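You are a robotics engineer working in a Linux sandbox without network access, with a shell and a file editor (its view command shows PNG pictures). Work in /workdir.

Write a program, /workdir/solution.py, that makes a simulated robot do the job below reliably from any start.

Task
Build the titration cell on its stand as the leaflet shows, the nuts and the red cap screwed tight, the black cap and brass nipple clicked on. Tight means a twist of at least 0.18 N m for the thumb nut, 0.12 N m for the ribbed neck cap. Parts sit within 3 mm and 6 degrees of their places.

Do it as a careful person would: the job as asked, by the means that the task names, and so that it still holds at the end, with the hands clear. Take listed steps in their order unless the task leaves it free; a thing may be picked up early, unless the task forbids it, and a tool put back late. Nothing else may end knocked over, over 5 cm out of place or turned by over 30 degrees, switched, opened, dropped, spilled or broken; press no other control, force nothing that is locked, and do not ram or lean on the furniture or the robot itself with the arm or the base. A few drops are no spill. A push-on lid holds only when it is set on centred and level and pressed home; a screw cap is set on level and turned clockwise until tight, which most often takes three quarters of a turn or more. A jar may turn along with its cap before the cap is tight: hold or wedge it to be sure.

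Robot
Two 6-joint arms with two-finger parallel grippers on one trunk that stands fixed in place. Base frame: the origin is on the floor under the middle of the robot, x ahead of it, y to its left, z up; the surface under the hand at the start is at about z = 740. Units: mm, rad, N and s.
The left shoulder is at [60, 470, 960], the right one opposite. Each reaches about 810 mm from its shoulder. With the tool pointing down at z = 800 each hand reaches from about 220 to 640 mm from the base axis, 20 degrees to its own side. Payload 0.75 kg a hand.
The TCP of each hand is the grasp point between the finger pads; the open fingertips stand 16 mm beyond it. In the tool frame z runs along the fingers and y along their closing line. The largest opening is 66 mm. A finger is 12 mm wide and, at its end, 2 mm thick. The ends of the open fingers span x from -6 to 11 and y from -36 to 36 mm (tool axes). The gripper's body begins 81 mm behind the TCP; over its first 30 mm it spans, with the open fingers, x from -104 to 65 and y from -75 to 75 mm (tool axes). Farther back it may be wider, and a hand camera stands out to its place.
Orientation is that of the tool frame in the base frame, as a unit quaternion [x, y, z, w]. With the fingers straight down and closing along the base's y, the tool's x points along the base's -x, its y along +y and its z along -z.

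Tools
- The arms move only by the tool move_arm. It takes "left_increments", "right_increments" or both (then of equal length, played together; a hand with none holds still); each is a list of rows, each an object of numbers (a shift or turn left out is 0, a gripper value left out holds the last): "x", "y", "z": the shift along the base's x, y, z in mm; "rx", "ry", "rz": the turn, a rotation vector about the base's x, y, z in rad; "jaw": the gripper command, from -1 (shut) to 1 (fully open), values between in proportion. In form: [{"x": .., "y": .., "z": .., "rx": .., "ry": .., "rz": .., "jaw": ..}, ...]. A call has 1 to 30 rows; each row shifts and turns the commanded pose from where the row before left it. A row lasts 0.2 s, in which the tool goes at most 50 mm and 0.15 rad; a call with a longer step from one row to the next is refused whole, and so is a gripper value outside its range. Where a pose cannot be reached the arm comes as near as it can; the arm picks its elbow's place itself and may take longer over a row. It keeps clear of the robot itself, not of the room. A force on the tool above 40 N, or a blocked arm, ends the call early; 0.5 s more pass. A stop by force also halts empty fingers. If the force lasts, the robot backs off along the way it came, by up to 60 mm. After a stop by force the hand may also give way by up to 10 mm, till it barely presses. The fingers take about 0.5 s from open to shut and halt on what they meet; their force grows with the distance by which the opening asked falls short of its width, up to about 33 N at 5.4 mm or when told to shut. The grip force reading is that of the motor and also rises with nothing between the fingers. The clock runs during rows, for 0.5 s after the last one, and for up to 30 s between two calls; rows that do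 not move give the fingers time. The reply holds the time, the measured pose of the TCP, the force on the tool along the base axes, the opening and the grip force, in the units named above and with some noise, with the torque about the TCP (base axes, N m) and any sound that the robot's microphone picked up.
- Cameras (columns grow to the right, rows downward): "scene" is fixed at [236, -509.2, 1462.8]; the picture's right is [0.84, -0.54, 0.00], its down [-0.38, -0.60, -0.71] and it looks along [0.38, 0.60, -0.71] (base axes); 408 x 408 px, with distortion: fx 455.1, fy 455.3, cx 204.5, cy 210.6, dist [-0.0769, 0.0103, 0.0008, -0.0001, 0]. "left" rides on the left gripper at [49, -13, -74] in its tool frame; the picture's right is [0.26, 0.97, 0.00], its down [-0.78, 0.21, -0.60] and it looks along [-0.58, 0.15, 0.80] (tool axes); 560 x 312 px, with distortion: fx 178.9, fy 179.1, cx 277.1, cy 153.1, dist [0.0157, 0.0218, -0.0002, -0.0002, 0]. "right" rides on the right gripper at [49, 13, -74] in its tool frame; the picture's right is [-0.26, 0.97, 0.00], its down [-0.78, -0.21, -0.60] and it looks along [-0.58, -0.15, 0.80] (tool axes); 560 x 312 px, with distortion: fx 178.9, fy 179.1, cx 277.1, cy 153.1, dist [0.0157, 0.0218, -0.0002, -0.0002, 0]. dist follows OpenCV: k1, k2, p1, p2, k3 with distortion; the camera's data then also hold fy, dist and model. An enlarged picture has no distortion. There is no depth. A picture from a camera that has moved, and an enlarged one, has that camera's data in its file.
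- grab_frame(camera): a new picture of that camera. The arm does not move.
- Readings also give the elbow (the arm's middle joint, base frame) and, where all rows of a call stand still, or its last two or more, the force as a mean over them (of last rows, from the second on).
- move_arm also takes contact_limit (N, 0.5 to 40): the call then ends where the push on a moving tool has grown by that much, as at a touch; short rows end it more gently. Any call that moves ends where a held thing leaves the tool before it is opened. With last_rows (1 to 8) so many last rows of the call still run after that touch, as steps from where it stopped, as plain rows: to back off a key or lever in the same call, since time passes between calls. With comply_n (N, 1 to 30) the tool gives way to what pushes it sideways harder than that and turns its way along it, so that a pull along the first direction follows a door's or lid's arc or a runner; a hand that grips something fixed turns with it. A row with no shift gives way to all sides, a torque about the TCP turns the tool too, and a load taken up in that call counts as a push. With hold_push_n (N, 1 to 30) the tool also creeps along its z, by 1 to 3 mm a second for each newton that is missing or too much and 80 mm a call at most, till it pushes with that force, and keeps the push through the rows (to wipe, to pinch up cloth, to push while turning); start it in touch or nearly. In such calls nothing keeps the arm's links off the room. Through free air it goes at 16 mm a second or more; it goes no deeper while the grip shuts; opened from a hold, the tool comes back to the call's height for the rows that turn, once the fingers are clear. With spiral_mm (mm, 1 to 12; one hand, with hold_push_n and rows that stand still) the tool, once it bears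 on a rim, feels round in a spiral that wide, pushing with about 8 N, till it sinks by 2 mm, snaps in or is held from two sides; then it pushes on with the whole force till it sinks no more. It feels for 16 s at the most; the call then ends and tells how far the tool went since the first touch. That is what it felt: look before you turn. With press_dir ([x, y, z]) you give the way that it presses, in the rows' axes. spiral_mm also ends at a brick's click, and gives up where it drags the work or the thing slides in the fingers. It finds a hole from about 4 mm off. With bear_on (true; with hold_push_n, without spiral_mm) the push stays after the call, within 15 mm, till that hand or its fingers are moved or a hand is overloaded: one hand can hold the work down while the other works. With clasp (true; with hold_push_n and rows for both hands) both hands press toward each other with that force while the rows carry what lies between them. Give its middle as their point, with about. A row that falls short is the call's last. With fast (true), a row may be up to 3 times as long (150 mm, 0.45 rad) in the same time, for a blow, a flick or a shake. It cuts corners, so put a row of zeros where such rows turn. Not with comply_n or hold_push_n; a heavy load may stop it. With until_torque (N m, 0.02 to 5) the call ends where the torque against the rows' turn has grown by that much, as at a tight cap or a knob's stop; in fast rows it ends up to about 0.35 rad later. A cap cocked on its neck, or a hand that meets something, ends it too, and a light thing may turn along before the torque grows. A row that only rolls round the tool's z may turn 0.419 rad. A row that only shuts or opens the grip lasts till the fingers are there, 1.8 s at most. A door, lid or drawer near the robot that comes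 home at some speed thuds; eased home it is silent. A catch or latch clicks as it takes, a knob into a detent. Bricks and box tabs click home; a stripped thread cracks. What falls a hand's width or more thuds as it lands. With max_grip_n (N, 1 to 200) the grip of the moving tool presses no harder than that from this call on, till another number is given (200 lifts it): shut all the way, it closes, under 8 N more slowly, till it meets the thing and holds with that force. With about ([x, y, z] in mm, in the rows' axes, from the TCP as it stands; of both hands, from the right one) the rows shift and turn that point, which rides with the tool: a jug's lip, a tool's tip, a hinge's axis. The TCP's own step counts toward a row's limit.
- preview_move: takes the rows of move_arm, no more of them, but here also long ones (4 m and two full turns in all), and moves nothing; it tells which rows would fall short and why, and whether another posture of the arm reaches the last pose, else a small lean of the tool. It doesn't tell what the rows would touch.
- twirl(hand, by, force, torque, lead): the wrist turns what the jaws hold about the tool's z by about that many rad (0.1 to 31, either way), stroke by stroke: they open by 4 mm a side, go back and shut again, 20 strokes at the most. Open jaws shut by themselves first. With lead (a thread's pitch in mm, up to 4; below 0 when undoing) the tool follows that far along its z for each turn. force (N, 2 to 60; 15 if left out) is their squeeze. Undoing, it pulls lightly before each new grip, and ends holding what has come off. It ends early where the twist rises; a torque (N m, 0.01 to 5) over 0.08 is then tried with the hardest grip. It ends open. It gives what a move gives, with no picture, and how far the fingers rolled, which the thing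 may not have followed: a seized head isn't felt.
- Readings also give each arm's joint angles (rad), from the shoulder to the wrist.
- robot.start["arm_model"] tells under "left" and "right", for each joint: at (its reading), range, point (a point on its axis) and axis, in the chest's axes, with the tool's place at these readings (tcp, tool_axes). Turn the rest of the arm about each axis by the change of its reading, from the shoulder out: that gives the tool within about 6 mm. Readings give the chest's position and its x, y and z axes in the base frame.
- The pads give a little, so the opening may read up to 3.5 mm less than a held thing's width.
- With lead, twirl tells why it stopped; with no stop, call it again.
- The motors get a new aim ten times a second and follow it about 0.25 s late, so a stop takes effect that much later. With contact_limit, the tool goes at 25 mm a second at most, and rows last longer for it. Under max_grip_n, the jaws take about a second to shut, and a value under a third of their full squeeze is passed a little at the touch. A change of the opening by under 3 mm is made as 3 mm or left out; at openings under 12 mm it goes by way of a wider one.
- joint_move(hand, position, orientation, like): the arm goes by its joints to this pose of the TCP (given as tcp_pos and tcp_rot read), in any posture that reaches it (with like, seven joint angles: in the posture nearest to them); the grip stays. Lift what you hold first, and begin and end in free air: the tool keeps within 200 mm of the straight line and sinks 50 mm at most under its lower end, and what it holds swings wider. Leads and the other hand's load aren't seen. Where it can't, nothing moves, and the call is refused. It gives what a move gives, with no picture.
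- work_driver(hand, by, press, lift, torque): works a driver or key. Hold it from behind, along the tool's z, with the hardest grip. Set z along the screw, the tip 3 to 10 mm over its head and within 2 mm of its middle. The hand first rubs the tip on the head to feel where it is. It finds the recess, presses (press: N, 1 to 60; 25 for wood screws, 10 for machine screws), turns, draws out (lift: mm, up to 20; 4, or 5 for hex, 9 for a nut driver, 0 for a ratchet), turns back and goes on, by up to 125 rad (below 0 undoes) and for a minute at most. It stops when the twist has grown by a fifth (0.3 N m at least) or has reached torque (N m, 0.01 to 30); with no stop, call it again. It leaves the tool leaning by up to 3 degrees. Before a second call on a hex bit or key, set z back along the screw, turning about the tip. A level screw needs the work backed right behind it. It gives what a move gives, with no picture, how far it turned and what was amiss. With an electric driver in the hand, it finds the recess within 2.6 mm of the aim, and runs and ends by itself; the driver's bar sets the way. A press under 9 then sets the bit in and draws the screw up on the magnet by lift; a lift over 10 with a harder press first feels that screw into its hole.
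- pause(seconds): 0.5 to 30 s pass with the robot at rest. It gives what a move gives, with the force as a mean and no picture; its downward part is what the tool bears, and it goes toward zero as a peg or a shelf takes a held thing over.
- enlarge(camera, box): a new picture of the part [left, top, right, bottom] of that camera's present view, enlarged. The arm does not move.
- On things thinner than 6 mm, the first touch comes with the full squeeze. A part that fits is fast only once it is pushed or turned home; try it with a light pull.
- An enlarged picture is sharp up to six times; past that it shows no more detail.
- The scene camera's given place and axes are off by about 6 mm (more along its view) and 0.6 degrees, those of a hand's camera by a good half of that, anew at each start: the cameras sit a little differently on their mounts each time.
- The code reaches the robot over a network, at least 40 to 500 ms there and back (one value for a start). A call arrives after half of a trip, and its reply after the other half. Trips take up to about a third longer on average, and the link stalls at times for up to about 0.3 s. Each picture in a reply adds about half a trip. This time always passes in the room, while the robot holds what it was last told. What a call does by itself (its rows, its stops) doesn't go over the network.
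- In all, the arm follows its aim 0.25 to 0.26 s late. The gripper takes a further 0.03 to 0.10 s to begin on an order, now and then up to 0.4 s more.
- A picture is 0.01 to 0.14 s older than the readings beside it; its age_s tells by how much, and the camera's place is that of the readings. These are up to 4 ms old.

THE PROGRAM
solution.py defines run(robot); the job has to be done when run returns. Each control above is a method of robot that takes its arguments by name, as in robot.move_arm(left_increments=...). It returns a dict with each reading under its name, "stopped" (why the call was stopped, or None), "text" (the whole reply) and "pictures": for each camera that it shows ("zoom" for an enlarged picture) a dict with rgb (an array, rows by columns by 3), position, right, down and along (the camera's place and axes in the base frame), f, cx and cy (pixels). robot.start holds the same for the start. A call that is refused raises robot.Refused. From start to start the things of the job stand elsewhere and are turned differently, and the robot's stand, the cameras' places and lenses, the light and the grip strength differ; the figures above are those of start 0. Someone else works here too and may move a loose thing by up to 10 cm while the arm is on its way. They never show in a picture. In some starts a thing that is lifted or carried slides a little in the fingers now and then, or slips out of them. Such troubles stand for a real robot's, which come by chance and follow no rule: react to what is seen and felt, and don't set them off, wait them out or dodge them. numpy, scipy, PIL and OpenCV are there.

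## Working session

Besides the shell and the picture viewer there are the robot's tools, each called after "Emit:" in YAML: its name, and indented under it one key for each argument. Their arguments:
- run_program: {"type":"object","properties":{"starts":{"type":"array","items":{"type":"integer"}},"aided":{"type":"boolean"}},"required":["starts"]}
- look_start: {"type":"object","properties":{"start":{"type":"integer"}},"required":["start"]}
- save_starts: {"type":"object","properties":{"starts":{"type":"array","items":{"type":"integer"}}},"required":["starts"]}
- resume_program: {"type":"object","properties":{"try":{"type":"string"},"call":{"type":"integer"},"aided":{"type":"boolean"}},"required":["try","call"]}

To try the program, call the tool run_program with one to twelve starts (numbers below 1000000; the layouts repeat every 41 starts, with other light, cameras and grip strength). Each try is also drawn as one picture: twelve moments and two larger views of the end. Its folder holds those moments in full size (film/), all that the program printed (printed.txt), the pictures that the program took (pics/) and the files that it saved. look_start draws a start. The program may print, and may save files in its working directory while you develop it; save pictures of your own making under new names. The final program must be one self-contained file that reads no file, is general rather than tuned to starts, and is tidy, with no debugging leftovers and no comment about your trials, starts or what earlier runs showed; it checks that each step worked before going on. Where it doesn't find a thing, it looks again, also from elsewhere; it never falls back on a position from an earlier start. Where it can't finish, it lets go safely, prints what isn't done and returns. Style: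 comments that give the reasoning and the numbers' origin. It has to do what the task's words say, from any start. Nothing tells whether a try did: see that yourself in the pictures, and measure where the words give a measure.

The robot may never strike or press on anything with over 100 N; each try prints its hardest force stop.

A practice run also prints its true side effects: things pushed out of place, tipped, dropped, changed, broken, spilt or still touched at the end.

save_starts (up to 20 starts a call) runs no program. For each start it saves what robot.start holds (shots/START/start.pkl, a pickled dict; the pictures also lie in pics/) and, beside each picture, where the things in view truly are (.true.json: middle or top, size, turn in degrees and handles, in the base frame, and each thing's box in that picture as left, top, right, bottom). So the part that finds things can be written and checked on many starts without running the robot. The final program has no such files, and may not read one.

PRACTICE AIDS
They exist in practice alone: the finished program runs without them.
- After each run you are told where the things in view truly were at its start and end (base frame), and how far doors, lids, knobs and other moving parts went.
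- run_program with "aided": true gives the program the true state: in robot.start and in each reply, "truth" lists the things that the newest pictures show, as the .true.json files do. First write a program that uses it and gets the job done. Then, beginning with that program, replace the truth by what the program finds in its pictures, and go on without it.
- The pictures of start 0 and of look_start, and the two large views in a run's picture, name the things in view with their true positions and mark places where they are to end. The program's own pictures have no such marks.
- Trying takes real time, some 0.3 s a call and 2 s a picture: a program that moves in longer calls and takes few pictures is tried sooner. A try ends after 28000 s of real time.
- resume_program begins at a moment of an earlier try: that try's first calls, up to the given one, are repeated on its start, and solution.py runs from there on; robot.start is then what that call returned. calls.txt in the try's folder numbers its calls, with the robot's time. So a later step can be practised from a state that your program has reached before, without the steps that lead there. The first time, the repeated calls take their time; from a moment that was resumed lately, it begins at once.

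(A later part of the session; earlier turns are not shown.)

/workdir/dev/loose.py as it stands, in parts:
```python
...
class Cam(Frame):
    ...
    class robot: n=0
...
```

```bash
cd /workdir; cat src/80_skills.py
```

```text
# ----------------------------------------------------------------------------
# Planning: which hand takes a part, how, and by way of which place.
# ----------------------------------------------------------------------------

def on_bench(kind, place, R, keyed=False):
    """Seats on the bench top. A round thing on its side gets two, as a hand may have it by either half."""
    at = np.r_[place[:2] - R[:2] @ kind.skin.mean(0), TABLE - (kind.skin @ R[2]).min()]
    return [Seat(None, at, 4, R @ rz(half), keyed) for half in (0, np.pi)[:1 + (lean(R) > 0.3)]]


def squared(kind, hand):
    """The same hold on a round thing, but with its y along the fingers' closing line."""
    return hand if kind.keyed else compose((np.zeros(3), rz(np.pi / 2 - bearing(hand[1][:, 1]))), hand)


def overhang(grip, R):
    """How far the fingers travel along their own line, in and out, at a ring or a wide thing
    that does not stand level. Moving straight up or down, one would catch its upper half."""
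    return 25 if (grip.wall or grip.width > 40) and abs(R[2, 2]) < 0.94 else 0


# A way to bring a thing to a seat; `hand` is the hand's pose in the thing's axes. Its ease is 12 at best.
Way = collections.namedtuple("Way", "ease arm grip hand seat")
NO_WAY = Way(-25.0, None, None, None, None)


class Planner(Finder):
    TILTS = np.array([0, 10, 20, 28, 35, 41, 46, 51, 57]) * DEG
    SWINGS = np.array([0, 12, -12, 25, -25, 40, -40, 55, -55, 75, -75]) * DEG

    def ease(self, room, pose, gap, rise):
        """How good a place for the hand, and the way up from it, is: clearance up to 6 mm,
        less strain. The fingers' model is on the stout side and may just graze something."""
        postures, spare = [room.arm.solve(*raised(pose, height)) for height in (0, rise / 2, rise)], 6.0
        strain = max(map(room.arm.strain, postures))
        for q in postures:
            if strain == np.inf or (spare := room.left(q, gap, spare)) < -0.3:
                return -np.inf
        return min(spare, 8 * spare - 7) - strain

    def grasps(self, arm, thing, grip, tilt, rise):
        """Ways to take a thing at this tilt, the easiest first: their ease, and the hand."""
        room, pose = Room(self, arm, skip=[] if thing.kind.keyed else [thing], alone=True), thing.pose()
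        ahead, axis, ways = bearing(thing.point(*grip.at, 0) - arm.shoulder), pose[1][:, 2], []
        turns = [(ahead + swung, tilt, 0) for swung in self.SWINGS]
        if abs(axis[2]) < 0.94:
            # What lies or leans is taken across its axis; a wide thing also from aslant, by 0.6 rad.
            turns = itertools.product((bearing(axis), bearing(-axis)), {tilt, -tilt},
                                      (0, 0.6, -0.6) if thing.kind.radius > 30 else (0,))
        floor = pose[0][2] + (thing.kind.skin @ pose[1][2]).min()
        for azimuth, slant, clock in turns:
            R = turn(clock * axis) @ tool(azimuth, slant)
            for place in grip.places(pose[1].T @ R):
                # The fingertips stay 1.2 mm over what the thing rests on.
                p = thing.point(*place)
                p += R[:, 2] * max(floor + 1.2 + 5 * norm(R[:2, 2]) - (p + R @ [3.5, 0, 16])[2], 0) / R[2, 2]
                ease = self.ease(room, (p, R), grip.width + 10, rise)
                ways.append((ease - 0.5 * abs(wrap(azimuth - ahead)) - abs(clock), compose(inverse(pose), (p, R))))
        return sorted(ways, key=lambda way: -way[0])

    def setting(self, thing, seat, hold=None):
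        """The ease of the best turn of a thing in its seat, and that turn, for an
        arm, a grip and a hand's pose: those given, or those that now hold it."""
        arm, grip, hand = hold or thing.hold()
        room = Room(self, arm, skip=[thing], alone=True, berth=0 if seat.base else 12)
        pose, hand = seat.pose(), squared(thing.kind, hand)
        ahead = bearing(pose[0] - arm.shoulder) - bearing(pose[1] @ hand[1][:, 1]) + np.pi / 2
        swings = [wrap(-ahead)] if seat.keyed else self.SWINGS if seat.base else np.arange(-165, 170, 15) * DEG
        # On the bench, or if the grip has come out low, the fingertips may land first, by up to 4 mm.
        hover = 4 if thing.parent is arm or not seat.base else 0
        poses = {swung: raised(compose(seat.pose(ahead + swung), hand), hover) for swung in swings}
        return max((self.ease(room, pose, grip.width + seat.play, seat.entry + 25) - 0.5 * abs(swung),
                    ahead + swung) for swung, pose in poses.items())

    def plan(self, thing, seats):
        """The way that suits both the taking and the setting best."""
        kind, best = thing.kind, NO_WAY
        if thing.parent in self.arms:
            holds = [(6.0, *thing.hold())]
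        else:
            # A wide thing, held off its middle, turns in a tilted grip more readily.
            holds = [(ease - (8 if kind.radius > 30 else 2) * tilt, arm, grip, hand)
                     for arm, grip, tilt in itertools.product(self.arms, kind.grips, self.TILTS) for ease, hand in
                     self.grasps(arm, thing, grip, tilt, 30 - kind.foot)[:None if kind.keyed else 4]]
        for (ease, *hold), seat in itertools.product(sorted(holds, key=lambda hold: -hold[0]), seats):
            if ease + 6 > best.ease:
                way = Way(ease + self.setting(thing, seat, hold)[0], *hold, seat)
                best = max(best, way, key=lambda way: way.ease)
        return best

    def effort(self, p, tilt):
        """For each arm, the strain of a hand at this point."""
        return np.array([min(arm.strain(arm.solve(p, tool(bearing(p - arm.shoulder), tilt))), 100)
                         for arm in self.arms])

    def free_places(self, thing, ends, avoid=()):
        """Places on the bench with some 45 mm of room round the thing, the best first: two
        for each choice of the hands that take it from, or bring it to, the ends."""
        bodies, room = [t.body() for t in self.things if t is not thing] + list(avoid), thing.body().size + 45
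        grid = np.array([[x, y, TABLE + 5] for x in range(290, 600, 20) for y in range(-280, 480, 20)])
        free = np.array([min(body.clearance(p[None], room) for body in bodies) - room for p in grid])
        here = np.array([self.effort(p + 20 * EZ, 0) for p in grid])
        there = [np.min([self.effort(end + 30 * EZ, tilt) + 6 * tilt for tilt in self.TILTS], 0) for end in ends]
        places = []
        for hands in itertools.product((0, 1), repeat=len(ends)):
            worth = free - 0.02 * norm(grid - ends[0]) - 2 * sum(here[:, i] + e[i] for i, e in zip(hands, there))
            for handicap in (0, 10):
                places.append((worth.max() - handicap, grid[worth.argmax()]))
                worth[norm(grid - places[-1][1]) < 50] = -np.inf
        return [p for worth, p in sorted(places, key=lambda place: -place[0]) if worth > -100]

    def detour(self, thing, seats):
        """The best two ways, to a place on the bench and on from there to one of the seats."""
        kind, now, best = thing.kind, (thing.parent, thing.p, thing.R), (NO_WAY, NO_WAY)
        turns = [(rz(heading * DEG) @ rest, lean(rest) > 1) for rest in kind.rests() if lean(rest) < 2.2
                 for heading in range(0, 360, 30 if lean(rest) > 1 else 360)]
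        for place in self.free_places(thing, [thing.pose()[0], seats[0].pose()[0]]):
            for R, keyed in turns:
                first = self.plan(thing, on_bench(kind, place, R, keyed))
                if first.arm:
                    # Supposing it lay there:
                    spin = self.setting(thing, first.seat, (first.arm, first.grip, first.hand))[1]
                    thing.parent, (thing.p, thing.R) = None, first.seat.pose(spin)
                    best = max(best, (first, self.plan(thing, seats)), key=lambda ways: sum(w.ease for w in ways))
                    thing.parent, thing.p, thing.R = now
            if min(way.ease for way in best) > -2:
                break
        return best


# ----------------------------------------------------------------------------
# Handling: taking a part, and setting it into its seat.
# ----------------------------------------------------------------------------

class Hands(Planner):
    # How far a thing may have slid between the pads: along them, and turning about the closing line.
    SLIDE = np.array([2.5, 0.1, 3.5, 0.005, 0.03, 0.005])
    # A part that bears on a rim seems to sink by up to 3 mm, as it and the hand give way. Deeper, it is within.
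    WITHIN = 3.5

    def steer(self, arm, goal, step=4.0, **options):
        """Straight to the goal. Returns by how much the hand has missed it."""
        path = arm.line(arm.pose(), goal, step)
        if path is None:
            raise Hitch("the %s hand cannot reach its goal" % arm.side)
        arm.follow(path, **options)
        return arm.pose()[0] - goal[0]

    def sink(self, arm, goal, heights, within):
        """Steps down through these heights over the goal. A joint that turns back
        crosses its friction and misses by some mm, so a hand that is not within
        so many mm sideways rises and comes down anew."""
        for _ in range(4):
            for height in heights:
                miss = self.steer(arm, raised(goal, height), 6)
                self.log("   sink %.1f" % height, miss, arm.force)
            if norm(miss[:2]) < within:
                break
            within, heights = 1.2 * within, heights[-1] + np.array([14, 7, 3, 0])

    def reach(self, arm, goal, within):
        """Sinks onto the goal; the last 3 mm go by halves, as the joints move in jerks."""
        self.sink(arm, goal, (12, 7, 3), within)
        for share in (0.35, 0, 0, 0):
            high = arm.pose()[0][2] - goal[0][2]
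            if high > 0.8:
                self.steer(arm, raised(goal, share * high))

    def rise(self, arm, height):
        self.steer(arm, raised(arm.pose(), height), 6, learn=0.3)

    def see(self, camera, thing, *others, least=0.4):
        return self.fit(camera.shoot(thing.body().corners, 10), thing, *others, least=least)

    def expect(self, camera, thing):
        if not self.see(camera, thing):
            raise Hitch("it is not where it was")

    def grasp(self, arm, thing, grip, hand):
        """Brings the fingers down round the thing and shuts them."""
        self.park(arm.other)
        rise, run_in = min(max(thing.kind.top - grip.band[0] + 25, 40), 60), overhang(grip, thing.pose()[1])
        hand = backed(hand, run_in)
        while rise > 25 and arm.solve(*raised(compose(thing.pose(), hand), rise)) is None:
            rise -= 8
        self.go(arm, arm.solve(*raised(compose(thing.pose(), hand), rise)), jaw=grip.width + 10)
        # A light tray or rack slides a little whenever a part is taken from it.
        root = thing.supports()[-1]
        root.loosen([2, 2, 0, 0, 0, 0.02 * root.kind.keyed])
        self.expect(arm.camera, thing)
        self.steer(arm, raised(compose(thing.pose(), hand), 20), 8)
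        self.expect(arm.camera, thing)
        goal = compose(thing.pose(), hand)
        self.reach(arm, goal, 2.5)
        if run_in:
            self.steer(arm, backed(goal, -run_in))
        arm.jaw(0)
        self.log("grasped", thing.name, arm.gap, grip.width, arm.pose()[0] - goal[0], arm.force)
        if not max(grip.width - 4.5, 0.5) < arm.gap < grip.width + 3:
            arm.jaw(grip.width + 10)
            raise Hitch("the fingers missed it")
        arm.held = arm.gap

    def take(self, thing, way):
        """Lifts a thing clear of a pocket, a hole or its seat, and of low things near it."""
        arm, grip, kind = way.arm, way.grip, thing.kind
        if thing.parent is arm:
            return
        lift = 28 - kind.foot if lean(thing.pose()[1]) < 1 else 28
        if thing.parent is way.seat.base:
            lift = max(lift, way.seat.entry + 12)
        self.grasp(arm, thing, grip, way.hand)
        thing.grip = grip
        thing.hand_to(arm, [1, 0.3, 1, 0.015, 0.03, 0.015])
        # The pads have drawn it to the middle between them, and square to them.
        local = np.r_[grip.at, grip.band[0] + 4]
        held, R = thing.p + thing.R @ local, swing(thing.R[:, 2], unit(thing.R[:, 2] * [1, 0, 1])) @ thing.R
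        held[1] = np.sign(held[1]) * grip.wall
        thing.p, thing.R = inverse(squared(kind, inverse((held - R @ local, R))))
        self.rise(arm, lift)
        self.log("lifted", arm.gap, arm.force)

    def refit(self, arm, thing):
        """Seeks a held thing that has turned between the pads. True if it is found."""
        pads = np.array([3.5, 0, 11])
        guesses = [(arm, pads + ry(a) @ (thing.p - pads), ry(a) @ thing.R) for a in np.arange(-90, 91, 10) * DEG]
        view = arm.camera.shoot(arm.point(*pads)[None], thing.body().size + 20)
        found = self.try_out(view, thing, guesses, [3.5, 0.3, 4.5, 0.01, 0.08, 0.01])
        if not found:
            thing.put(*guesses[len(guesses) // 2], self.SLIDE)
        return found

    def hand_for(self, thing, seat, spin, height):
        """The hand's pose that has the held thing so high over its seat."""
        return compose(raised(seat.pose(spin), height), inverse((thing.p, thing.R)))

    def measure(self, arm, thing, seat, spread):
        """Fits the seat's parts and the held thing in both hands' cameras."""
        chain = seat.base.supports()
        chain[-1].loosen([0.4, 0.4, 0, 0, 0, 0.004])
        thing.loosen(spread)
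        around = np.array([thing.point(0, 0, thing.kind.foot - 8), thing.point(0, 0, min(thing.kind.top, 20))])
        seat_seen = thing_seen = False
        for camera in (arm.other.camera, arm.camera):
            view = camera.shoot(around, thing.kind.radius + 20)
            placed = self.fit(view, *chain, judged=len(chain))
            seat_seen |= placed
            # Without the seat, an error of the other arm would be laid on the thing.
            thing_seen |= (placed or camera is arm.camera) and self.fit(view, thing)
        if not (seat_seen and thing_seen):
            raise Hitch("it has slid in the fingers" if seat_seen else "its seat is not where it was")

    def line_up(self, arm, thing, seat):
        """Holds the thing just over its seat, measured from two sides. Returns its turn."""
        spin = self.setting(thing, seat)[1]
        self.park(arm.other)
        self.go(arm, arm.solve(*self.hand_for(thing, seat, spin, seat.entry + 16)))
        mouth = seat.pose()[0] + (seat.entry + thing.kind.foot + 8) * EZ
        seated = arm.bodies(arm.solve(*self.hand_for(thing, seat, spin, 0)))
        self.vantage(arm.other, mouth, [thing.body(), seat.base.body()], thing.kind.radius + 22,
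                     [mouth - arm.camera.pose()[0]], seated)
        self.measure(arm, thing, seat, self.SLIDE)
        return spin

    def lower(self, arm, thing, seat, spin, aside, press):
        """Feels its way down. Returns how high over its seat the thing stays."""
        def goal(height):
            p, R = self.hand_for(thing, seat, spin, height)
            return p + aside, R

        self.sink(arm, goal(seat.entry), (10, 6.5, 3.5), 2.0)
        free, height = arm.force[2], seat.entry + 3.5
        above = thing.pose()[0][2] - seat.pose()[0][2]
        while True:
            careful = above > seat.entry - 6 or above < 7
            height = min(height, above) - 2.0 if careful else max(above - 16, 4)
            self.steer(arm, goal(height), learn=0)
            above = thing.pose()[0][2] - seat.pose()[0][2]
            self.log("   lower %.1f %.1f" % (height, above), arm.pose()[0] - goal(height)[0], arm.force)
            limit = 4.0 if above > seat.entry - self.WITHIN else press
            if arm.force[2] - free > limit or height < above - 2 - limit or above < -4:
                return above

    def insert(self, arm, thing, seat, spin, press):
        """Lowers the thing into its seat; where it lands on the rim, it rises, is
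        measured anew and is tried a little to another side."""
        for attempt in range(14):
            # The tries go round by the golden angle, so that none is like an earlier one. Every
            # other one starts nearer to the hand, as a tilted hand yields outward when it touches.
            aside = 0.7 * (attempt > 1) * rz(2.4 * attempt)[:, 0] - attempt % 2 * arm.pose()[1][:, 2] * [2, 2, 0]
            above = self.lower(arm, thing, seat, spin, aside, press)
            if above < seat.entry - self.WITHIN:
                return above
            self.steer(arm, self.hand_for(thing, seat, spin, seat.entry + 13), learn=0.3)
            self.measure(arm, thing, seat, [0.5, 0.1, 1, 0.02, 0.03, 0.005])
        raise Hitch("it does not go into its place")

    def release(self, arm, thing, seat, spin, above=0.0):
        arm.jaw(thing.grip.width + seat.play)
        thing.put(seat.base, seat.at + above * EZ, rz(spin) @ seat.R, [0.5, 0.5, 0.5, 0.01, 0.01, 0.01])
        if run_out := overhang(thing.grip, seat.R):
            self.steer(arm, backed(arm.pose(), run_out))
        self.rise(arm, min(thing.kind.top - thing.grip.band[0] + 20, 40))

    def shift(self, thing, way):
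        """Brings a thing to a seat on the bench."""
        arm, seat = way.arm, way.seat
        self.take(thing, way)
        spin = self.setting(thing, seat)[1]
        self.go(arm, arm.solve(*self.hand_for(thing, seat, spin, 25)))
        thing.loosen(self.SLIDE)
        self.see(arm.camera, thing)
        self.lower(arm, thing, seat, spin, np.zeros(3), 3.0)
        arm.relax()
        self.release(arm, thing, seat, spin)
        thing.put(None, thing.p, thing.R, lying_spread(thing.kind, thing.R))
        self.expect(arm.camera, thing)

    def put_down(self, thing, avoid=()):
        """Brings a thing to a free place on the bench. Where the hand cannot turn it
        to any side that it rests on, it is let go leaning on its foot."""
        places = self.free_places(thing, [thing.pose()[0]], avoid)
        for R in thing.kind.rests() + [ry(angle) for angle in (1.2, 0.8, 0.4, 0)]:
            way = self.plan(thing, [seat for place in places for seat in on_bench(thing.kind, place, R)])
            if way.arm:
                return self.shift(thing, way)
        raise Trouble("no hand can set the %s down" % thing.name)

    def fetch(self, thing, seats):
        """Takes a thing so that it can be set into one of the seats, if need be
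        after setting it down elsewhere or on another side. Returns the way."""
        for _ in range(8):
            way = self.plan(thing, seats)
            first, second = self.detour(thing, seats) if way.ease < -5 else (NO_WAY, NO_WAY)
            self.log("plan", thing.name, *[(round(w.ease), w.arm.side, round(lean(-w.hand[1]) / DEG)) for w in (way, first, second) if w.arm])
            if way.arm and min(first.ease, second.ease) < way.ease + 3:
                # Once it is in the hand, the plan is made anew for the hold as it has come out.
                if thing.parent is way.arm:
                    return way
                self.take(thing, way)
            elif first.arm:
                self.shift(thing, first)
            else:
                break
        raise Trouble("no hand can bring the %s to its place" % thing.name)

    def seated(self, thing, seat, cameras=(), within=1.5):
        """True if a thing sits level in its seat, no more than so many mm too high,
        as the cameras measure it or, with none given, as it was last seen."""
        if thing.parent is not seat.base:
            return False
        if cameras:
            thing.loosen([1, 1, 2, 0.04, 0.04, 0])
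            # Seen along its axis, a cocked part looks as if it were seated; so all have to agree.
            if not all(self.see(camera, thing, *seat.base.supports()[:2], least=0.48) for camera in cameras):
                raise Hitch("it is not in its place")
        off = thing.p - seat.at
        self.log("SEATED", thing.name, off, lean(thing.R) / DEG)
        if off[2] < -1 - within:
            raise Hitch("its seat is bare")      # what was taken for it is the rim that should bear it
        if norm(off[:2]) > 2.5 or off[2] > within or lean(thing.R) > 5 * DEG:
            return False
        # It bears on its seat, unless a thread or a catch holds it up.
        thing.put(seat.base, thing.p - (within <= 1.5) * off[2] * EZ,
                  rz(bearing(thing.R[:, 0])), [0.3, 0.3, 0.15, 0.001, 0.001, 0.005 * thing.kind.keyed])
        return True

    def place(self, thing, seat, within=1.5, press=5.0):
        """Sets a thing into its seat, unless it is there. True if it then sits well."""
        if self.seated(thing, seat, (), within):
            return True
        arm = self.fetch(thing, [seat]).arm
        spin = self.line_up(arm, thing, seat)
        self.save(thing.name + " over")
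        above = self.insert(arm, thing, seat, spin, press)
        self.release(arm, thing, seat, spin, np.clip(above, 0, within) if within > 1.5 else 0)
        return self.seated(thing, seat, [arm.other.camera, arm.camera], within)
```

```bash
cd /workdir; cat src/20_parts.py
```

```text
def skin(solid, step):
    """Points about `step` apart on a solid's surface."""
    found = []
    if isinstance(solid, Lathe):
        for corner, side in zip(solid.profile, solid.sides):
            for r, z in np.linspace(corner, corner + side, 2 + int(norm(side) / step))[1:]:
                a = np.linspace(0, 2 * np.pi, 1 + int(2 * np.pi * r / step), endpoint=False)
                found.append(solid.at + np.c_[r * np.cos(a), r * np.sin(a), z + 0 * a])
        return np.vstack(found)
    for triangle in solid.corners[solid.mesh.simplices]:
        n = 1 + int(2 * norm(triangle - triangle[[1, 2, 0]]).max() / step)
        found.append(np.array([(i, j, n - i - j) for i in range(n + 1) for j in range(n + 1 - i)]) / n @ triangle)
    P = np.vstack(found)
    return np.vstack([solid.corners, P[np.unique((P // step).astype(int), axis=0, return_index=True)[1]]])


# ----------------------------------------------------------------------------
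# The parts. Their sizes were measured by fitting outlines to enlarged pictures.
# A part's origin lies on its axis, in the face that bears it when it is fitted.
# ----------------------------------------------------------------------------

TABLE = 740.0


class Grip:
    """Where the fingers take a thing.

    band: the heights between which they may hold it.  width: its thickness there.
    at: the upright line that they close on.  wall: or the radius of a wall round
    that line.  end: 1 if they can only come from its top, -1 if from its bottom or side.
    """

    def __init__(self, band, width, at=(0, 0), wall=0.0, end=0):
        self.band, self.width, self.at, self.wall, self.end = band, width, at, wall, end

    def places(self, R):
        """For a hand turned so in the thing's axes, where it has the middle of its
        pads (x = 3.5) on the line and their lowest corner at the foot of the band.
        The tips go well past the line; short of it they squeeze a round thing out."""
        low, high = self.band
        middle, past, cos, sin = (low + min(high, low + 16)) / 2, 8, -R[2, 2], norm(R[:2, 2])
        if self.end * cos < -0.05 or (self.wall and abs(cos) < 0.6):
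            return []      # the rest of the thing is in a finger's way
        if cos > 0.5:
            past = max((middle - low - 5 * sin) / cos, 4.5)
            middle = low + 5 * sin + past * cos
        return [[*self.at, middle] - R @ [3.5, y, 16 - past] for y in {self.wall, -self.wall}]


class Kind:
    """What is alike in all things of one sort.

    colour: what catches the eye on it, if anything does.  patch: the middle and
    radius of that, if it is not the whole.  keyed: its turn about z matters.
    bold: how strong its edges are against those of most things.  spare: a grip
    for when it has fallen so that no hand gets to the first one.
    """

    def __init__(self, solids, grip=None, colour=None, patch=None, keyed=False, bold=1.0, spare=None):
        self.solids, self.grip, self.colour, self.keyed, self.bold = solids, grip, colour, keyed, bold
        self.grips = [grip, spare] if spare else [grip]
        self.skin = np.vstack([skin(s, 3 + np.ptp(s.corners[:, 0]) / 30) for s in solids])
        self.foot, self.top = self.skin[:, 2].min(), self.skin[:, 2].max()
        self.radius = norm(self.skin[:, :2]).max()
        self.patch = np.array(patch or (0, 0, (self.foot + self.top) / 2, self.radius))

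    def rests(self):
        """The turns in which it can lie on a level top: upright, on its side, upside
        down. On an end it stays only if it may lean by 11 degrees without toppling."""
        if self.keyed:
            return [np.eye(3)]
        outline = np.c_[norm(self.skin[:, :2]), self.skin[:, 2] - self.skin[:, 2].mean()].round(2)
        hull, faces = ConvexHull(np.vstack([outline, outline * [-1, 1]])), []
        for ends, (out, up, offset) in zip(hull.points[hull.simplices], hull.equations):
            along = ends @ [up, -out]
            faces.append((min(-along.min(), along.max()) / -offset, np.arctan2(out, -up)))
        side = max(face for face in faces if 1 < face[1] < 2.1)[1]
        ends = [abs(angle) for margin, angle in faces if margin > 0.2 and abs(np.sin(angle)) < 0.01]
        return [ry(angle) for angle in sorted([side, *ends])]

    def leans(self):
        """First guesses for how it lies when it is propped up on something."""
        return [np.eye(3)] if self.keyed else [ry(angle * DEG) for angle in range(10, 180, 20)]


def tube(bore, outside, low, high, **options):
    return Lathe([(bore, low), (outside, low), (outside, high), (bore, high)], **options)


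def rod(*outline, **options):
    """A solid through these (radius, height) corners, from the bottom up."""
    return Lathe([(0, outline[0][1]), *outline, (0, outline[-1][1])], **options)


def mark(radius, height, x, y):
    """A circle that shows on a face."""
    return Lathe([(0, height - 0.1), (radius, height), (0, height)], (x, y, 0), glass=True)


# Colours as View.tints measures them against the bench top.
BLACK, BLUE, BRASS = (0.05, -0.03, -0.42), (-0.39, 0.54, -0.3), (0.27, -0.72, -0.18)
GREEN, ORANGE, RED = (-0.65, -0.45, -0.33), (0.63, -1.0, -0.12), (1.05, 0.0, -0.25)
PALE_BLUE, TAN, YELLOW = (-0.19, 0.28, -0.16), (0.18, -0.32, -0.11), (0.24, -1.22, -0.17)

PORTS = {"green": (-16.5, -16.5), "yellow": (16.5, 16.5), "blue": (-16.5, 16.5)}
NECK = (16.5, -16.5)
POSTS = ((-55, 0), (55, 0))

STAND = Kind([Block((-74.9, -64.8, 0), (74.9, 64.8, 40), rounding=3.8),
              Lathe([(26.53, 40), (33.8, 40), (33.8, 52), (28.45, 52), (26.53, 50)])]
             + [rod((3.95, 40), (3.95, 144.7), (2.8, 147), at=(*at, 0)) for at in POSTS],
             Grip((43, 52), 7.3, wall=30.15), BLACK, (0, 0, 47, 40), keyed=True)
TRAY = Kind([Block((-105.4, -52.4, 0), (110, 47.9, 10))], None, PALE_BLUE, (0, 0, 10, 70), keyed=True)
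RACK = Kind([Block((-105, -20, 78), (105, 20, 89.7)), Block((-105, -35, 0), (105, 35, 7)),
             Block((-105, -20, 7), (-97, 20, 78)), Block((97, -20, 7), (105, 20, 78))],
            None, YELLOW, (75, 0, 102, 12), keyed=True)      # its patch is the indicator in it
LEAFLET = Kind([Block((0, -211, 0), (3, 211, 303))], keyed=True)

HEAD = Kind([Block((-37, -37, 0), (37, 37, 14)), Block((37, -17, 0), (71, 17, 14)),
             Block((-71, -17, 0), (-37, 17, 14)), tube(5.3, 7.5, 14, 28, at=(*NECK, 0), plain=(0,))]
            + [mark(4.6, 14, *at) for at in POSTS]
            + [mark(r, 14, *at) for at in PORTS.values() for r in (8.63, 14.45)],
            Grip((16.5, 28), 15.5, at=NECK), YELLOW, (*PORTS["yellow"], 14, 18), keyed=True)
CUP = Kind([Lathe([(0, 0), (25, 0), (25, 16), (33, 28), (33, 74.6), (31, 74.6), (31, 29), (23, 17), (23, 3), (0, 3)],
                  glass=True, plain=(2, 3, 5, 6, 7, 8), lines=[(33, z) for z in (34.5, 46.5, 58.5)])],
           Grip((62, 74.6), 3.5, wall=32, end=1), bold=0.85, spare=Grip((0, 14), 52, end=-1))
GASKET = Kind([Lathe([(35.2, -6), (37.4, -6), (37.4, 3.9), (30.2, 3.9), (30.2, 0), (35.2, 0)])],
              Grip((-0.3, 3.9), 7.2, wall=33.8), ORANGE, (0, 0, 0, 45), bold=1.2)
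SPACER = Kind([Lathe([(4.4, 0), (8.95, 0), (8.95, 79.3), (6.2, 79.3), (4.4, 77)])], Grip((52, 75), 17.8),
              patch=(0, 0, 40, 24))
STIR_BAR = Kind([rod((2.2, 0), (3.85, 1.3), (4.45, 4), (4.45, 21), (3.85, 23.7), (2.2, 25), plain=(3, 4))],
                Grip((8, 17), 8.9), patch=(0, 0, 12.5, 9))
NUT = Kind([Lathe([(4.32, 0), (7.8, 0), (7.8, 5), (13.7, 5), (13.7, 15.9), (4.32, 15.9)])],
           Grip((3.5, 15.7), 27.6), BLACK)
SEPTUM = Kind([rod((3.4, -9.15), (4.44, -8.2), (4.44, 0), (7.32, 0), (7.32, 5.7))],
              Grip((0, 5.7), 14.6), TAN, bold=0.9)
RED_CAP = Kind([Lathe([(8.3, 0), (12.42, 0), (12.42, 19.75), (4.4, 19.75), (4.4, 16.3), (8.3, 16.3)])],
               Grip((6, 19.7), 24.8), RED)
SLEEVE = Kind([Lathe([(5.65, -12.1), (7.1, -12.1), (8.23, -11.07), (8.23, 0), (10.46, 0), (10.46, 8.85), (7.2, 8.85),
                      (5.65, 7.35)])], Grip((1.5, 8.8), 20.9))
GAS_INLET = Kind([rod((8.8, 0), (8.8, 19.8), (3.85, 19.8), (3.85, 26.7), (2.8, 27.9)),
                  rod((2.6, -74.1), (2.6, -25.6), (5.3, -22), (5.3, 0))], Grip((6, 19.7), 17.7), GREEN, (0, 0, 10, 11))
INDICATOR = Kind([rod((8.88, 0), (8.88, 23.75), (3.9, 23.75), (3.9, 30.7), (2.9, 31.9)),
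                  rod((3.6, -72.1), (5.15, -70.7), (5.15, 0), glass=True)],
                 Grip((8, 23.7), 17.8), YELLOW, (0, 0, 12, 11))
GENERATOR = Kind([Lathe([(0, 0), (9.38, 0), (9.38, 26.9), (6.2, 26.9), (5, 25.7), (5, 14), (0, 14)],
                        lines=[(9.38, 13.1)]),
                  rod((3.3, -74.4), (5.19, -72.9), (5.19, 0), glass=True)],
                 Grip((10, 26.9), 18.8), BLUE, (0, 0, 13, 11))
NIPPLE = Kind([Lathe([(4.2, 0), (7.35, 0), (7.35, 12.9), (2.8, 12.9), (2.8, 21.5), (2.25, 24.8), (0, 24.8), (0, 9),
                      (4.2, 9)], plain=(4,), lines=[(7.35, 9.05)])], Grip((3, 12.7), 15), BRASS)
BLACK_CAP = Kind([Lathe([(4.2, 0), (7.97, 0), (7.97, 14.9), (6, 17), (0, 17), (0, 9), (4.2, 9)],
                        lines=[(7.97, 8.6)])], Grip((3.5, 14.9), 15.9), BLACK)
BEAD_TUBE = Kind([rod((3.7, -11.3), (4.7, -10.6), (4.7, 0), (8.15, 0), (10.45, 3.8), (10.45, 33.9), (7.85, 37.8),
                      plain=(5, 6)), tube(5.42, 7.75, 37.8, 47.8, glass=True)],
                 Grip((14, 32), 21), patch=(0, 0, 18, 18))
STOPPER = Kind([rod((3.9, -9.5), (4.74, -8.8), (4.74, 0), (7.85, 0), (7.85, 10.6), (6.6, 11.75))],
               Grip((2, 10.6), 15.7), bold=0.96)

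# The tray's pockets, 55 mm apart and 6 deep, and the rack's holes, 50 mm apart.
POCKETS = {"first sleeve": (SLEEVE, -82.5, -27.5), "second sleeve": (SLEEVE, -27.5, -27.5),
           "third sleeve": (SLEEVE, 27.5, -27.5), "septum": (SEPTUM, 82.5, -27.5),
           "first spacer": (SPACER, -82.5, 27.5), "second spacer": (SPACER, -27.5, 27.5),
           "stir bar": (STIR_BAR, 27.5, 27.5), "stopper": (STOPPER, 82.5, 27.5)}
HOLES = {"gas inlet": (GAS_INLET, -75), "generator": (GENERATOR, -25),
         "bead tube": (BEAD_TUBE, 25), "indicator": (INDICATOR, 75)}
# In the order of the search: what has been found is not taken for something smaller.
LOOSE = {"head": HEAD, "gasket": GASKET, "red cap": RED_CAP, "first nut": NUT, "second nut": NUT,
         "black cap": BLACK_CAP, "nipple": NIPPLE, "cup": CUP}

# The gripper in the tool's axes, carved from pictures of it. A finger's y
# counts from its inner face.
FINGER = Hull([(x, y, z) for z, xs, ys in (
    (16, (-1.5, 8.5), (0, 2)), (0, (-8, 12.5), (0, 8.5)), (-30, (-21, 22), (2, 22)),
    (-48, (-28, 30), (4, 25.5)), (-70, (-21, 22), (5, 27))) for x in xs for y in ys])
PALM = [Hull([(i * x, j * y, z) for x, y in ((22, 75), (38, 30)) for i in (1, -1) for j in (1, -1)
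              for z in (-70, -106)]),
        Block((-38, -32, -200), (38, 32, -106), drawn=False),
        Block((-104, -30, -150), (-38, 30, -92), drawn=False),
        Block((40, -24, -92), (63, 24, -68), drawn=False)]
FINGER_SKIN = np.vstack([(P := skin(FINGER, 2.5))[P[:, 2] > -5], (P := skin(FINGER, 6))[P[:, 2] <= -5]])
PALM_SKIN = np.vstack([skin(solid, 9) for solid in PALM])
LINK = rod((45, -45), (45, 345), drawn=False)
```

```bash
cd /workdir; cat > solution.py <<'EOF'
def run(robot):
    r = robot.grab_frame(camera="left")
    r2 = robot.grab_frame(camera="right")
    for x in (r, r2):
        for t in x.get("truth", []):
            if any(k in str(t.get("name", "")) for k in ("stir", "cup", "stand", "gasket", "beaker", "vessel")):
                print(t)
EOF
ls runs | tail -30; sed -n 250,362p runs/110_start2024/calls.txt | cut -c1-150
```

```text
100_start1006
100_start1007
100_start1008
100_start1009
101_start1004
102_start1004
103_start1004
104_start1004
105_start248
106_start227
107_start178
108_start93
109_start1004
109_start1010
109_start1011
109_start1012
109_start1013
109_start1014
110_start2015
110_start2016
110_start2017
110_start2018
110_start2019
110_start2020
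110_start2021
110_start2022
110_start2023
110_start2024
110_start2025
110_start2026
250 457.2 s move_arm
251 458.2 s move_arm
252 459.2 s move_arm
253 460.1 s move_arm
254 461.4 s move_arm
255 462.6 s move_arm
256 463.5 s move_arm
257 464.4 s move_arm
258 466.1 s move_arm
259 468.4 s move_arm
260 473.6 s move_arm
261 475.0 s move_arm
262 477.7 s move_arm
263 477.9 s enlarge
264 481.9 s move_arm
265 485.0 s move_arm
266 485.2 s enlarge
267 486.7 s move_arm
268 486.9 s enlarge
269 488.1 s move_arm
270 489.0 s move_arm
271 489.9 s move_arm
272 490.8 s move_arm
273 491.8 s move_arm
274 493.1 s move_arm
275 495.0 s move_arm
276 499.2 s move_arm
277 501.5 s move_arm
278 503.2 s move_arm
279 508.6 s move_arm
280 508.8 s enlarge
281 509.3 s enlarge
282 510.6 s move_arm
283 511.5 s move_arm
284 512.4 s move_arm
285 513.3 s move_arm
286 514.2 s move_arm
287 515.1 s move_arm
288 516.0 s move_arm
289 517.1 s move_arm
290 518.2 s move_arm
291 519.7 s move_arm
292 521.4 s move_arm
293 521.5 s enlarge
294 522.3 s enlarge
295 529.3 s move_arm
296 531.0 s move_arm
297 531.2 s enlarge
298 532.7 s move_arm
299 532.9 s enlarge
300 534.2 s move_arm
301 535.1 s move_arm
302 536.0 s move_arm
303 536.9 s move_arm
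304 538.2 s move_arm
305 540.2 s move_arm
306 541.7 s move_arm
307 543.2 s move_arm
308 544.9 s move_arm
309 550.2 s move_arm
310 550.4 s enlarge
311 551.0 s enlarge
312 552.4 s move_arm
313 553.3 s move_arm
314 554.2 s move_arm
315 555.1 s move_arm
316 556.0 s move_arm
317 556.9 s move_arm
318 557.8 s move_arm
319 558.8 s move_arm
320 560.1 s move_arm
321 561.9 s move_arm
322 562.1 s enlarge
323 562.8 s enlarge
324 569.8 s move_arm
325 571.5 s move_arm
326 571.7 s enlarge
327 573.2 s move_arm
328 573.3 s enlarge
329 574.6 s move_arm
330 575.5 s move_arm
331 576.4 s move_arm
332 577.3 s move_arm
333 578.6 s move_arm
334 580.5 s move_arm
335 582.0 s move_arm
336 583.3 s move_arm
337 585.0 s move_arm
338 589.5 s move_arm
339 589.6 s enlarge
340 590.2 s enlarge
341 591.5 s move_arm
342 592.4 s move_arm
343 593.3 s move_arm
344 594.2 s move_arm
345 595.3 s move_arm
346 596.4 s move_arm
347 597.3 s move_arm
348 598.2 s move_arm
349 599.3 s move_arm
350 600.4 s move_arm
351 601.7 s move_arm
352 603.4 s move_arm
353 603.6 s enlarge
354 604.1 s enlarge
355 608.7 s move_arm
356 610.4 s move_arm
357 610.6 s enlarge
358 614.8 s move_arm
359 617.1 s move_arm
360 617.3 s enlarge
361 618.9 s move_arm
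362 619.0 s enlarge
```

Emit:
resume_program:
  try: "110_start2024"
  call: 357
  aided: true

```text
start 2024: the program ran to its end; ended at 611 s after 2 calls; force stops 0; side effects: none; picture: runs/111_start2024/film.png
truly, at the start (base frame, mm): cell stand middle [441.0, 78.0, 813.0], turned -87.0 degrees; cell cup middle [631.0, 237.0, 777.0], turned -86.0 degrees; cell gasket middle [389.0, 232.0, 745.0], turned -93.0 degrees; cell head middle [396.0, 368.0, 754.0], turned -98.0 degrees; spacer middle [383.0, -81.0, 784.0], turned -70.0 degrees; spacer middle [402.0, -133.0, 784.0], turned -70.0 degrees; small stir bar middle [421.0, -184.0, 756.0], turned -70.0 degrees; joint sleeve middle [331.0, -101.0, 754.0], turned -70.0 degrees; joint sleeve middle [351.0, -152.0, 754.0], turned -70.0 degrees; joint sleeve middle [370.0, -204.0, 754.0], turned -70.0 degrees; septum plug middle [389.0, -255.0, 751.0], turned -70.0 degrees; generator electrode middle [610.0, -72.0, 806.0], turned -70.0 degrees; indicator electrode middle [645.0, -165.0, 810.0], turned -70.0 degrees; gas inlet middle [593.0, -25.0, 807.0], turned -70.0 degrees; bead tube middle [627.0, -119.0, 848.0], turned -70.0 degrees; vent stopper middle [441.0, -236.0, 754.0], turned -70.0 degrees
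truly, at the end (base frame, mm): cell stand middle [397.0, 96.0, 813.0], turned -94.0 degrees; cell cup middle [397.0, 95.0, 817.0], turned -156.0 degrees; cell gasket middle [398.0, 95.0, 854.0], turned -106.0 degrees; cell head middle [396.0, 368.0, 754.0], turned -98.0 degrees; spacer middle [401.0, 150.0, 820.0], turned -57.0 degrees; spacer middle [394.0, 41.0, 820.0], turned -98.0 degrees; small stir bar middle [397.0, 92.0, 788.0], turned -10.0 degrees; joint sleeve middle [332.0, -100.0, 754.0], turned -69.0 degrees; joint sleeve middle [351.0, -152.0, 754.0], turned -69.0 degrees; joint sleeve middle [370.0, -203.0, 754.0], turned -69.0 degrees; septum plug middle [390.0, -255.0, 751.0], turned -70.0 degrees; generator electrode middle [610.0, -72.0, 806.0], turned -70.0 degrees; indicator electrode middle [645.0, -165.0, 810.0], turned -70.0 degrees; gas inlet middle [593.0, -25.0, 807.0], turned -70.0 degrees; bead tube middle [627.0, -119.0, 848.0], turned -70.0 degrees; vent stopper middle [441.0, -236.0, 754.0], turned -69.0 degrees
{'name': 'cell stand', 'centre': [397.0, 96.0, 813.0], 'size': [150.0, 130.0, 147.0], 'yaw': -94.0, 'tilt': 0, 'foot_top_z': [740.0, 887.0]}
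{'name': 'cell cup', 'centre': [397.0, 95.0, 817.0], 'size': [66.0, 66.0, 75.0], 'yaw': -156.0, 'tilt': 0, 'foot_top_z': [780.0, 855.0]}
{'name': 'cell gasket', 'centre': [398.0, 95.0, 854.0], 'size': [75.0, 75.0, 10.0], 'yaw': -106.0, 'tilt': 0, 'foot_top_z': [849.0, 859.0]}
{'name': 'small stir bar', 'centre': [397.0, 92.0, 788.0], 'size': [9.0, 9.0, 25.0], 'yaw': -10.0, 'tilt': 90, 'foot_top_z': [782.0, 794.0]}
{'name': 'cell stand', 'centre': [397.0, 96.0, 813.0], 'size': [150.0, 130.0, 147.0], 'yaw': -94.0, 'tilt': 0, 'foot_top_z': [740.0, 887.0]}
{'name': 'cell cup', 'centre': [397.0, 95.0, 817.0], 'size': [66.0, 66.0, 75.0], 'yaw': -156.0, 'tilt': 0, 'foot_top_z': [780.0, 855.0]}
{'name': 'cell gasket', 'centre': [398.0, 95.0, 854.0], 'size': [75.0, 75.0, 10.0], 'yaw': -106.0, 'tilt': 0, 'foot_top_z': [849.0, 859.0]}
{'name': 'small stir bar', 'centre': [397.0, 92.0, 788.0], 'size': [9.0, 9.0, 25.0], 'yaw': -10.0, 'tilt': 90, 'foot_top_z': [782.0, 794.0]}
```

Emit:
resume_program:
  try: "110_start2024"
  call: 263
  aided: true

```text
start 2024: the program ran to its end; ended at 479 s after 2 calls; force stops 0; side effects: none; picture: runs/112_start2024/film.png
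truly, at the start (base frame, mm): cell stand middle [441.0, 78.0, 813.0], turned -87.0 degrees; cell cup middle [631.0, 237.0, 777.0], turned -86.0 degrees; cell gasket middle [389.0, 232.0, 745.0], turned -93.0 degrees; cell head middle [396.0, 368.0, 754.0], turned -98.0 degrees; spacer middle [383.0, -81.0, 784.0], turned -70.0 degrees; spacer middle [402.0, -133.0, 784.0], turned -70.0 degrees; small stir bar middle [421.0, -184.0, 756.0], turned -70.0 degrees; joint sleeve middle [331.0, -101.0, 754.0], turned -70.0 degrees; joint sleeve middle [351.0, -152.0, 754.0], turned -70.0 degrees; joint sleeve middle [370.0, -204.0, 754.0], turned -70.0 degrees; septum plug middle [389.0, -255.0, 751.0], turned -70.0 degrees; generator electrode middle [610.0, -72.0, 806.0], turned -70.0 degrees; indicator electrode middle [645.0, -165.0, 810.0], turned -70.0 degrees; gas inlet middle [593.0, -25.0, 807.0], turned -70.0 degrees; bead tube middle [627.0, -119.0, 848.0], turned -70.0 degrees; vent stopper middle [441.0, -236.0, 754.0], turned -70.0 degrees
truly, at the end (base frame, mm): cell stand middle [397.0, 96.0, 813.0], turned -94.0 degrees; cell cup middle [397.0, 95.0, 817.0], turned -153.0 degrees; cell gasket middle [389.0, 232.0, 745.0], turned -93.0 degrees; cell head middle [396.0, 368.0, 754.0], turned -98.0 degrees; spacer middle [401.0, 150.0, 820.0], turned -57.0 degrees; spacer middle [394.0, 41.0, 820.0], turned -98.0 degrees; small stir bar middle [398.0, 93.0, 788.0], turned -5.0 degrees; joint sleeve middle [332.0, -100.0, 754.0], turned -69.0 degrees; joint sleeve middle [351.0, -152.0, 754.0], turned -69.0 degrees; joint sleeve middle [370.0, -203.0, 754.0], turned -69.0 degrees; septum plug middle [390.0, -255.0, 751.0], turned -70.0 degrees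; generator electrode middle [610.0, -72.0, 806.0], turned -70.0 degrees; indicator electrode middle [645.0, -165.0, 810.0], turned -70.0 degrees; gas inlet middle [593.0, -25.0, 807.0], turned -70.0 degrees; bead tube middle [627.0, -119.0, 848.0], turned -70.0 degrees; vent stopper middle [441.0, -236.0, 754.0], turned -69.0 degrees
{'name': 'cell stand', 'centre': [397.0, 96.0, 813.0], 'size': [150.0, 130.0, 147.0], 'yaw': -94.0, 'tilt': 0, 'foot_top_z': [740.0, 887.0]}
{'name': 'cell cup', 'centre': [397.0, 95.0, 817.0], 'size': [66.0, 66.0, 75.0], 'yaw': -153.0, 'tilt': 0, 'foot_top_z': [780.0, 855.0]}
{'name': 'cell gasket', 'centre': [389.0, 232.0, 745.0], 'size': [75.0, 75.0, 10.0], 'yaw': -93.0, 'tilt': 0, 'foot_top_z': [740.0, 750.0]}
{'name': 'small stir bar', 'centre': [398.0, 93.0, 788.0], 'size': [9.0, 9.0, 25.0], 'yaw': -5.0, 'tilt': 90, 'foot_top_z': [782.0, 794.0]}
{'name': 'cell stand', 'centre': [397.0, 96.0, 813.0], 'size': [150.0, 130.0, 147.0], 'yaw': -94.0, 'tilt': 0, 'foot_top_z': [740.0, 887.0]}
{'name': 'cell cup', 'centre': [397.0, 95.0, 817.0], 'size': [66.0, 66.0, 75.0], 'yaw': -153.0, 'tilt': 0, 'foot_top_z': [780.0, 855.0]}
{'name': 'cell gasket', 'centre': [389.0, 232.0, 745.0], 'size': [75.0, 75.0, 10.0], 'yaw': -93.0, 'tilt': 0, 'foot_top_z': [740.0, 750.0]}
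{'name': 'small stir bar', 'centre': [398.0, 93.0, 788.0], 'size': [9.0, 9.0, 25.0], 'yaw': -5.0, 'tilt': 90, 'foot_top_z': [782.0, 794.0]}
```

Emit:
resume_program:
  try: "110_start2024"
  call: 294
  aided: true

```text
start 2024: the program ran to its end; ended at 523 s after 2 calls; force stops 0; side effects: none; picture: runs/113_start2024/film.png
truly, at the start (base frame, mm): cell stand middle [441.0, 78.0, 813.0], turned -87.0 degrees; cell cup middle [631.0, 237.0, 777.0], turned -86.0 degrees; cell gasket middle [389.0, 232.0, 745.0], turned -93.0 degrees; cell head middle [396.0, 368.0, 754.0], turned -98.0 degrees; spacer middle [383.0, -81.0, 784.0], turned -70.0 degrees; spacer middle [402.0, -133.0, 784.0], turned -70.0 degrees; small stir bar middle [421.0, -184.0, 756.0], turned -70.0 degrees; joint sleeve middle [331.0, -101.0, 754.0], turned -70.0 degrees; joint sleeve middle [351.0, -152.0, 754.0], turned -70.0 degrees; joint sleeve middle [370.0, -204.0, 754.0], turned -70.0 degrees; septum plug middle [389.0, -255.0, 751.0], turned -70.0 degrees; generator electrode middle [610.0, -72.0, 806.0], turned -70.0 degrees; indicator electrode middle [645.0, -165.0, 810.0], turned -70.0 degrees; gas inlet middle [593.0, -25.0, 807.0], turned -70.0 degrees; bead tube middle [627.0, -119.0, 848.0], turned -70.0 degrees; vent stopper middle [441.0, -236.0, 754.0], turned -70.0 degrees
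truly, at the end (base frame, mm): cell stand middle [397.0, 96.0, 813.0], turned -94.0 degrees; cell cup middle [397.0, 95.0, 817.0], turned -153.0 degrees; cell gasket middle [399.0, 96.0, 856.0], turned -105.0 degrees; cell head middle [396.0, 368.0, 754.0], turned -98.0 degrees; spacer middle [401.0, 150.0, 820.0], turned -57.0 degrees; spacer middle [394.0, 41.0, 820.0], turned -98.0 degrees; small stir bar middle [398.0, 93.0, 788.0], turned -5.0 degrees; joint sleeve middle [332.0, -100.0, 754.0], turned -69.0 degrees; joint sleeve middle [351.0, -152.0, 754.0], turned -69.0 degrees; joint sleeve middle [370.0, -203.0, 754.0], turned -69.0 degrees; septum plug middle [390.0, -255.0, 751.0], turned -70.0 degrees; generator electrode middle [610.0, -72.0, 806.0], turned -70.0 degrees; indicator electrode middle [645.0, -165.0, 810.0], turned -70.0 degrees; gas inlet middle [593.0, -25.0, 807.0], turned -70.0 degrees; bead tube middle [627.0, -119.0, 848.0], turned -70.0 degrees; vent stopper middle [441.0, -236.0, 754.0], turned -69.0 degrees
{'name': 'cell stand', 'centre': [397.0, 96.0, 813.0], 'size': [150.0, 130.0, 147.0], 'yaw': -94.0, 'tilt': 0, 'foot_top_z': [740.0, 887.0]}
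{'name': 'cell cup', 'centre': [397.0, 95.0, 817.0], 'size': [66.0, 66.0, 75.0], 'yaw': -153.0, 'tilt': 0, 'foot_top_z': [780.0, 855.0]}
{'name': 'cell gasket', 'centre': [399.0, 96.0, 856.0], 'size': [75.0, 75.0, 10.0], 'yaw': -105.0, 'tilt': 4, 'foot_top_z': [847.0, 864.0]}
{'name': 'small stir bar', 'centre': [398.0, 93.0, 788.0], 'size': [9.0, 9.0, 25.0], 'yaw': -5.0, 'tilt': 90, 'foot_top_z': [782.0, 794.0]}
{'name': 'cell stand', 'centre': [397.0, 96.0, 813.0], 'size': [150.0, 130.0, 147.0], 'yaw': -94.0, 'tilt': 0, 'foot_top_z': [740.0, 887.0]}
{'name': 'cell cup', 'centre': [397.0, 95.0, 817.0], 'size': [66.0, 66.0, 75.0], 'yaw': -153.0, 'tilt': 0, 'foot_top_z': [780.0, 855.0]}
{'name': 'cell gasket', 'centre': [399.0, 96.0, 856.0], 'size': [75.0, 75.0, 10.0], 'yaw': -105.0, 'tilt': 4, 'foot_top_z': [847.0, 864.0]}
{'name': 'small stir bar', 'centre': [398.0, 93.0, 788.0], 'size': [9.0, 9.0, 25.0], 'yaw': -5.0, 'tilt': 90, 'foot_top_z': [782.0, 794.0]}
```

Emit:
resume_program:
  try: "110_start2024"
  call: 307
  aided: true

```text
start 2024: the program ran to its end; ended at 544 s after 2 calls; force stops 0; side effects: tc gasket is still touched; picture: runs/114_start2024/film.png
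truly, at the start (base frame, mm): cell stand middle [441.0, 78.0, 813.0], turned -87.0 degrees; cell cup middle [631.0, 237.0, 777.0], turned -86.0 degrees; cell gasket middle [389.0, 232.0, 745.0], turned -93.0 degrees; cell head middle [396.0, 368.0, 754.0], turned -98.0 degrees; spacer middle [383.0, -81.0, 784.0], turned -70.0 degrees; spacer middle [402.0, -133.0, 784.0], turned -70.0 degrees; small stir bar middle [421.0, -184.0, 756.0], turned -70.0 degrees; joint sleeve middle [331.0, -101.0, 754.0], turned -70.0 degrees; joint sleeve middle [351.0, -152.0, 754.0], turned -70.0 degrees; joint sleeve middle [370.0, -204.0, 754.0], turned -70.0 degrees; septum plug middle [389.0, -255.0, 751.0], turned -70.0 degrees; generator electrode middle [610.0, -72.0, 806.0], turned -70.0 degrees; indicator electrode middle [645.0, -165.0, 810.0], turned -70.0 degrees; gas inlet middle [593.0, -25.0, 807.0], turned -70.0 degrees; bead tube middle [627.0, -119.0, 848.0], turned -70.0 degrees; vent stopper middle [441.0, -236.0, 754.0], turned -70.0 degrees
truly, at the end (base frame, mm): cell stand middle [397.0, 96.0, 813.0], turned -94.0 degrees; cell cup middle [397.0, 95.0, 817.0], turned -153.0 degrees; cell gasket middle [398.0, 94.0, 913.0], turned -105.0 degrees; cell head middle [396.0, 368.0, 754.0], turned -98.0 degrees; spacer middle [401.0, 150.0, 820.0], turned -57.0 degrees; spacer middle [394.0, 41.0, 820.0], turned -98.0 degrees; small stir bar middle [398.0, 93.0, 788.0], turned -5.0 degrees; joint sleeve middle [332.0, -100.0, 754.0], turned -69.0 degrees; joint sleeve middle [351.0, -152.0, 754.0], turned -69.0 degrees; joint sleeve middle [370.0, -203.0, 754.0], turned -69.0 degrees; septum plug middle [390.0, -255.0, 751.0], turned -70.0 degrees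; generator electrode middle [610.0, -72.0, 806.0], turned -70.0 degrees; indicator electrode middle [645.0, -165.0, 810.0], turned -70.0 degrees; gas inlet middle [593.0, -25.0, 807.0], turned -70.0 degrees; bead tube middle [627.0, -119.0, 848.0], turned -70.0 degrees; vent stopper middle [441.0, -236.0, 754.0], turned -69.0 degrees
{'name': 'cell stand', 'centre': [397.0, 96.0, 813.0], 'size': [150.0, 130.0, 147.0], 'yaw': -94.0, 'tilt': 0, 'foot_top_z': [740.0, 887.0]}
{'name': 'cell cup', 'centre': [397.0, 95.0, 817.0], 'size': [66.0, 66.0, 75.0], 'yaw': -153.0, 'tilt': 0, 'foot_top_z': [780.0, 855.0]}
{'name': 'cell gasket', 'centre': [397.0, 94.0, 913.0], 'size': [75.0, 75.0, 10.0], 'yaw': -105.0, 'tilt': 1, 'foot_top_z': [907.0, 919.0]}
{'name': 'small stir bar', 'centre': [398.0, 93.0, 788.0], 'size': [9.0, 9.0, 25.0], 'yaw': -5.0, 'tilt': 90, 'foot_top_z': [782.0, 794.0]}
{'name': 'cell stand', 'centre': [397.0, 96.0, 813.0], 'size': [150.0, 130.0, 147.0], 'yaw': -94.0, 'tilt': 0, 'foot_top_z': [740.0, 887.0]}
{'name': 'cell cup', 'centre': [397.0, 95.0, 817.0], 'size': [66.0, 66.0, 75.0], 'yaw': -153.0, 'tilt': 0, 'foot_top_z': [780.0, 855.0]}
{'name': 'cell gasket', 'centre': [397.0, 94.0, 913.0], 'size': [75.0, 75.0, 10.0], 'yaw': -105.0, 'tilt': 1, 'foot_top_z': [907.0, 919.0]}
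{'name': 'small stir bar', 'centre': [398.0, 93.0, 788.0], 'size': [9.0, 9.0, 25.0], 'yaw': -5.0, 'tilt': 90, 'foot_top_z': [782.0, 794.0]}
```

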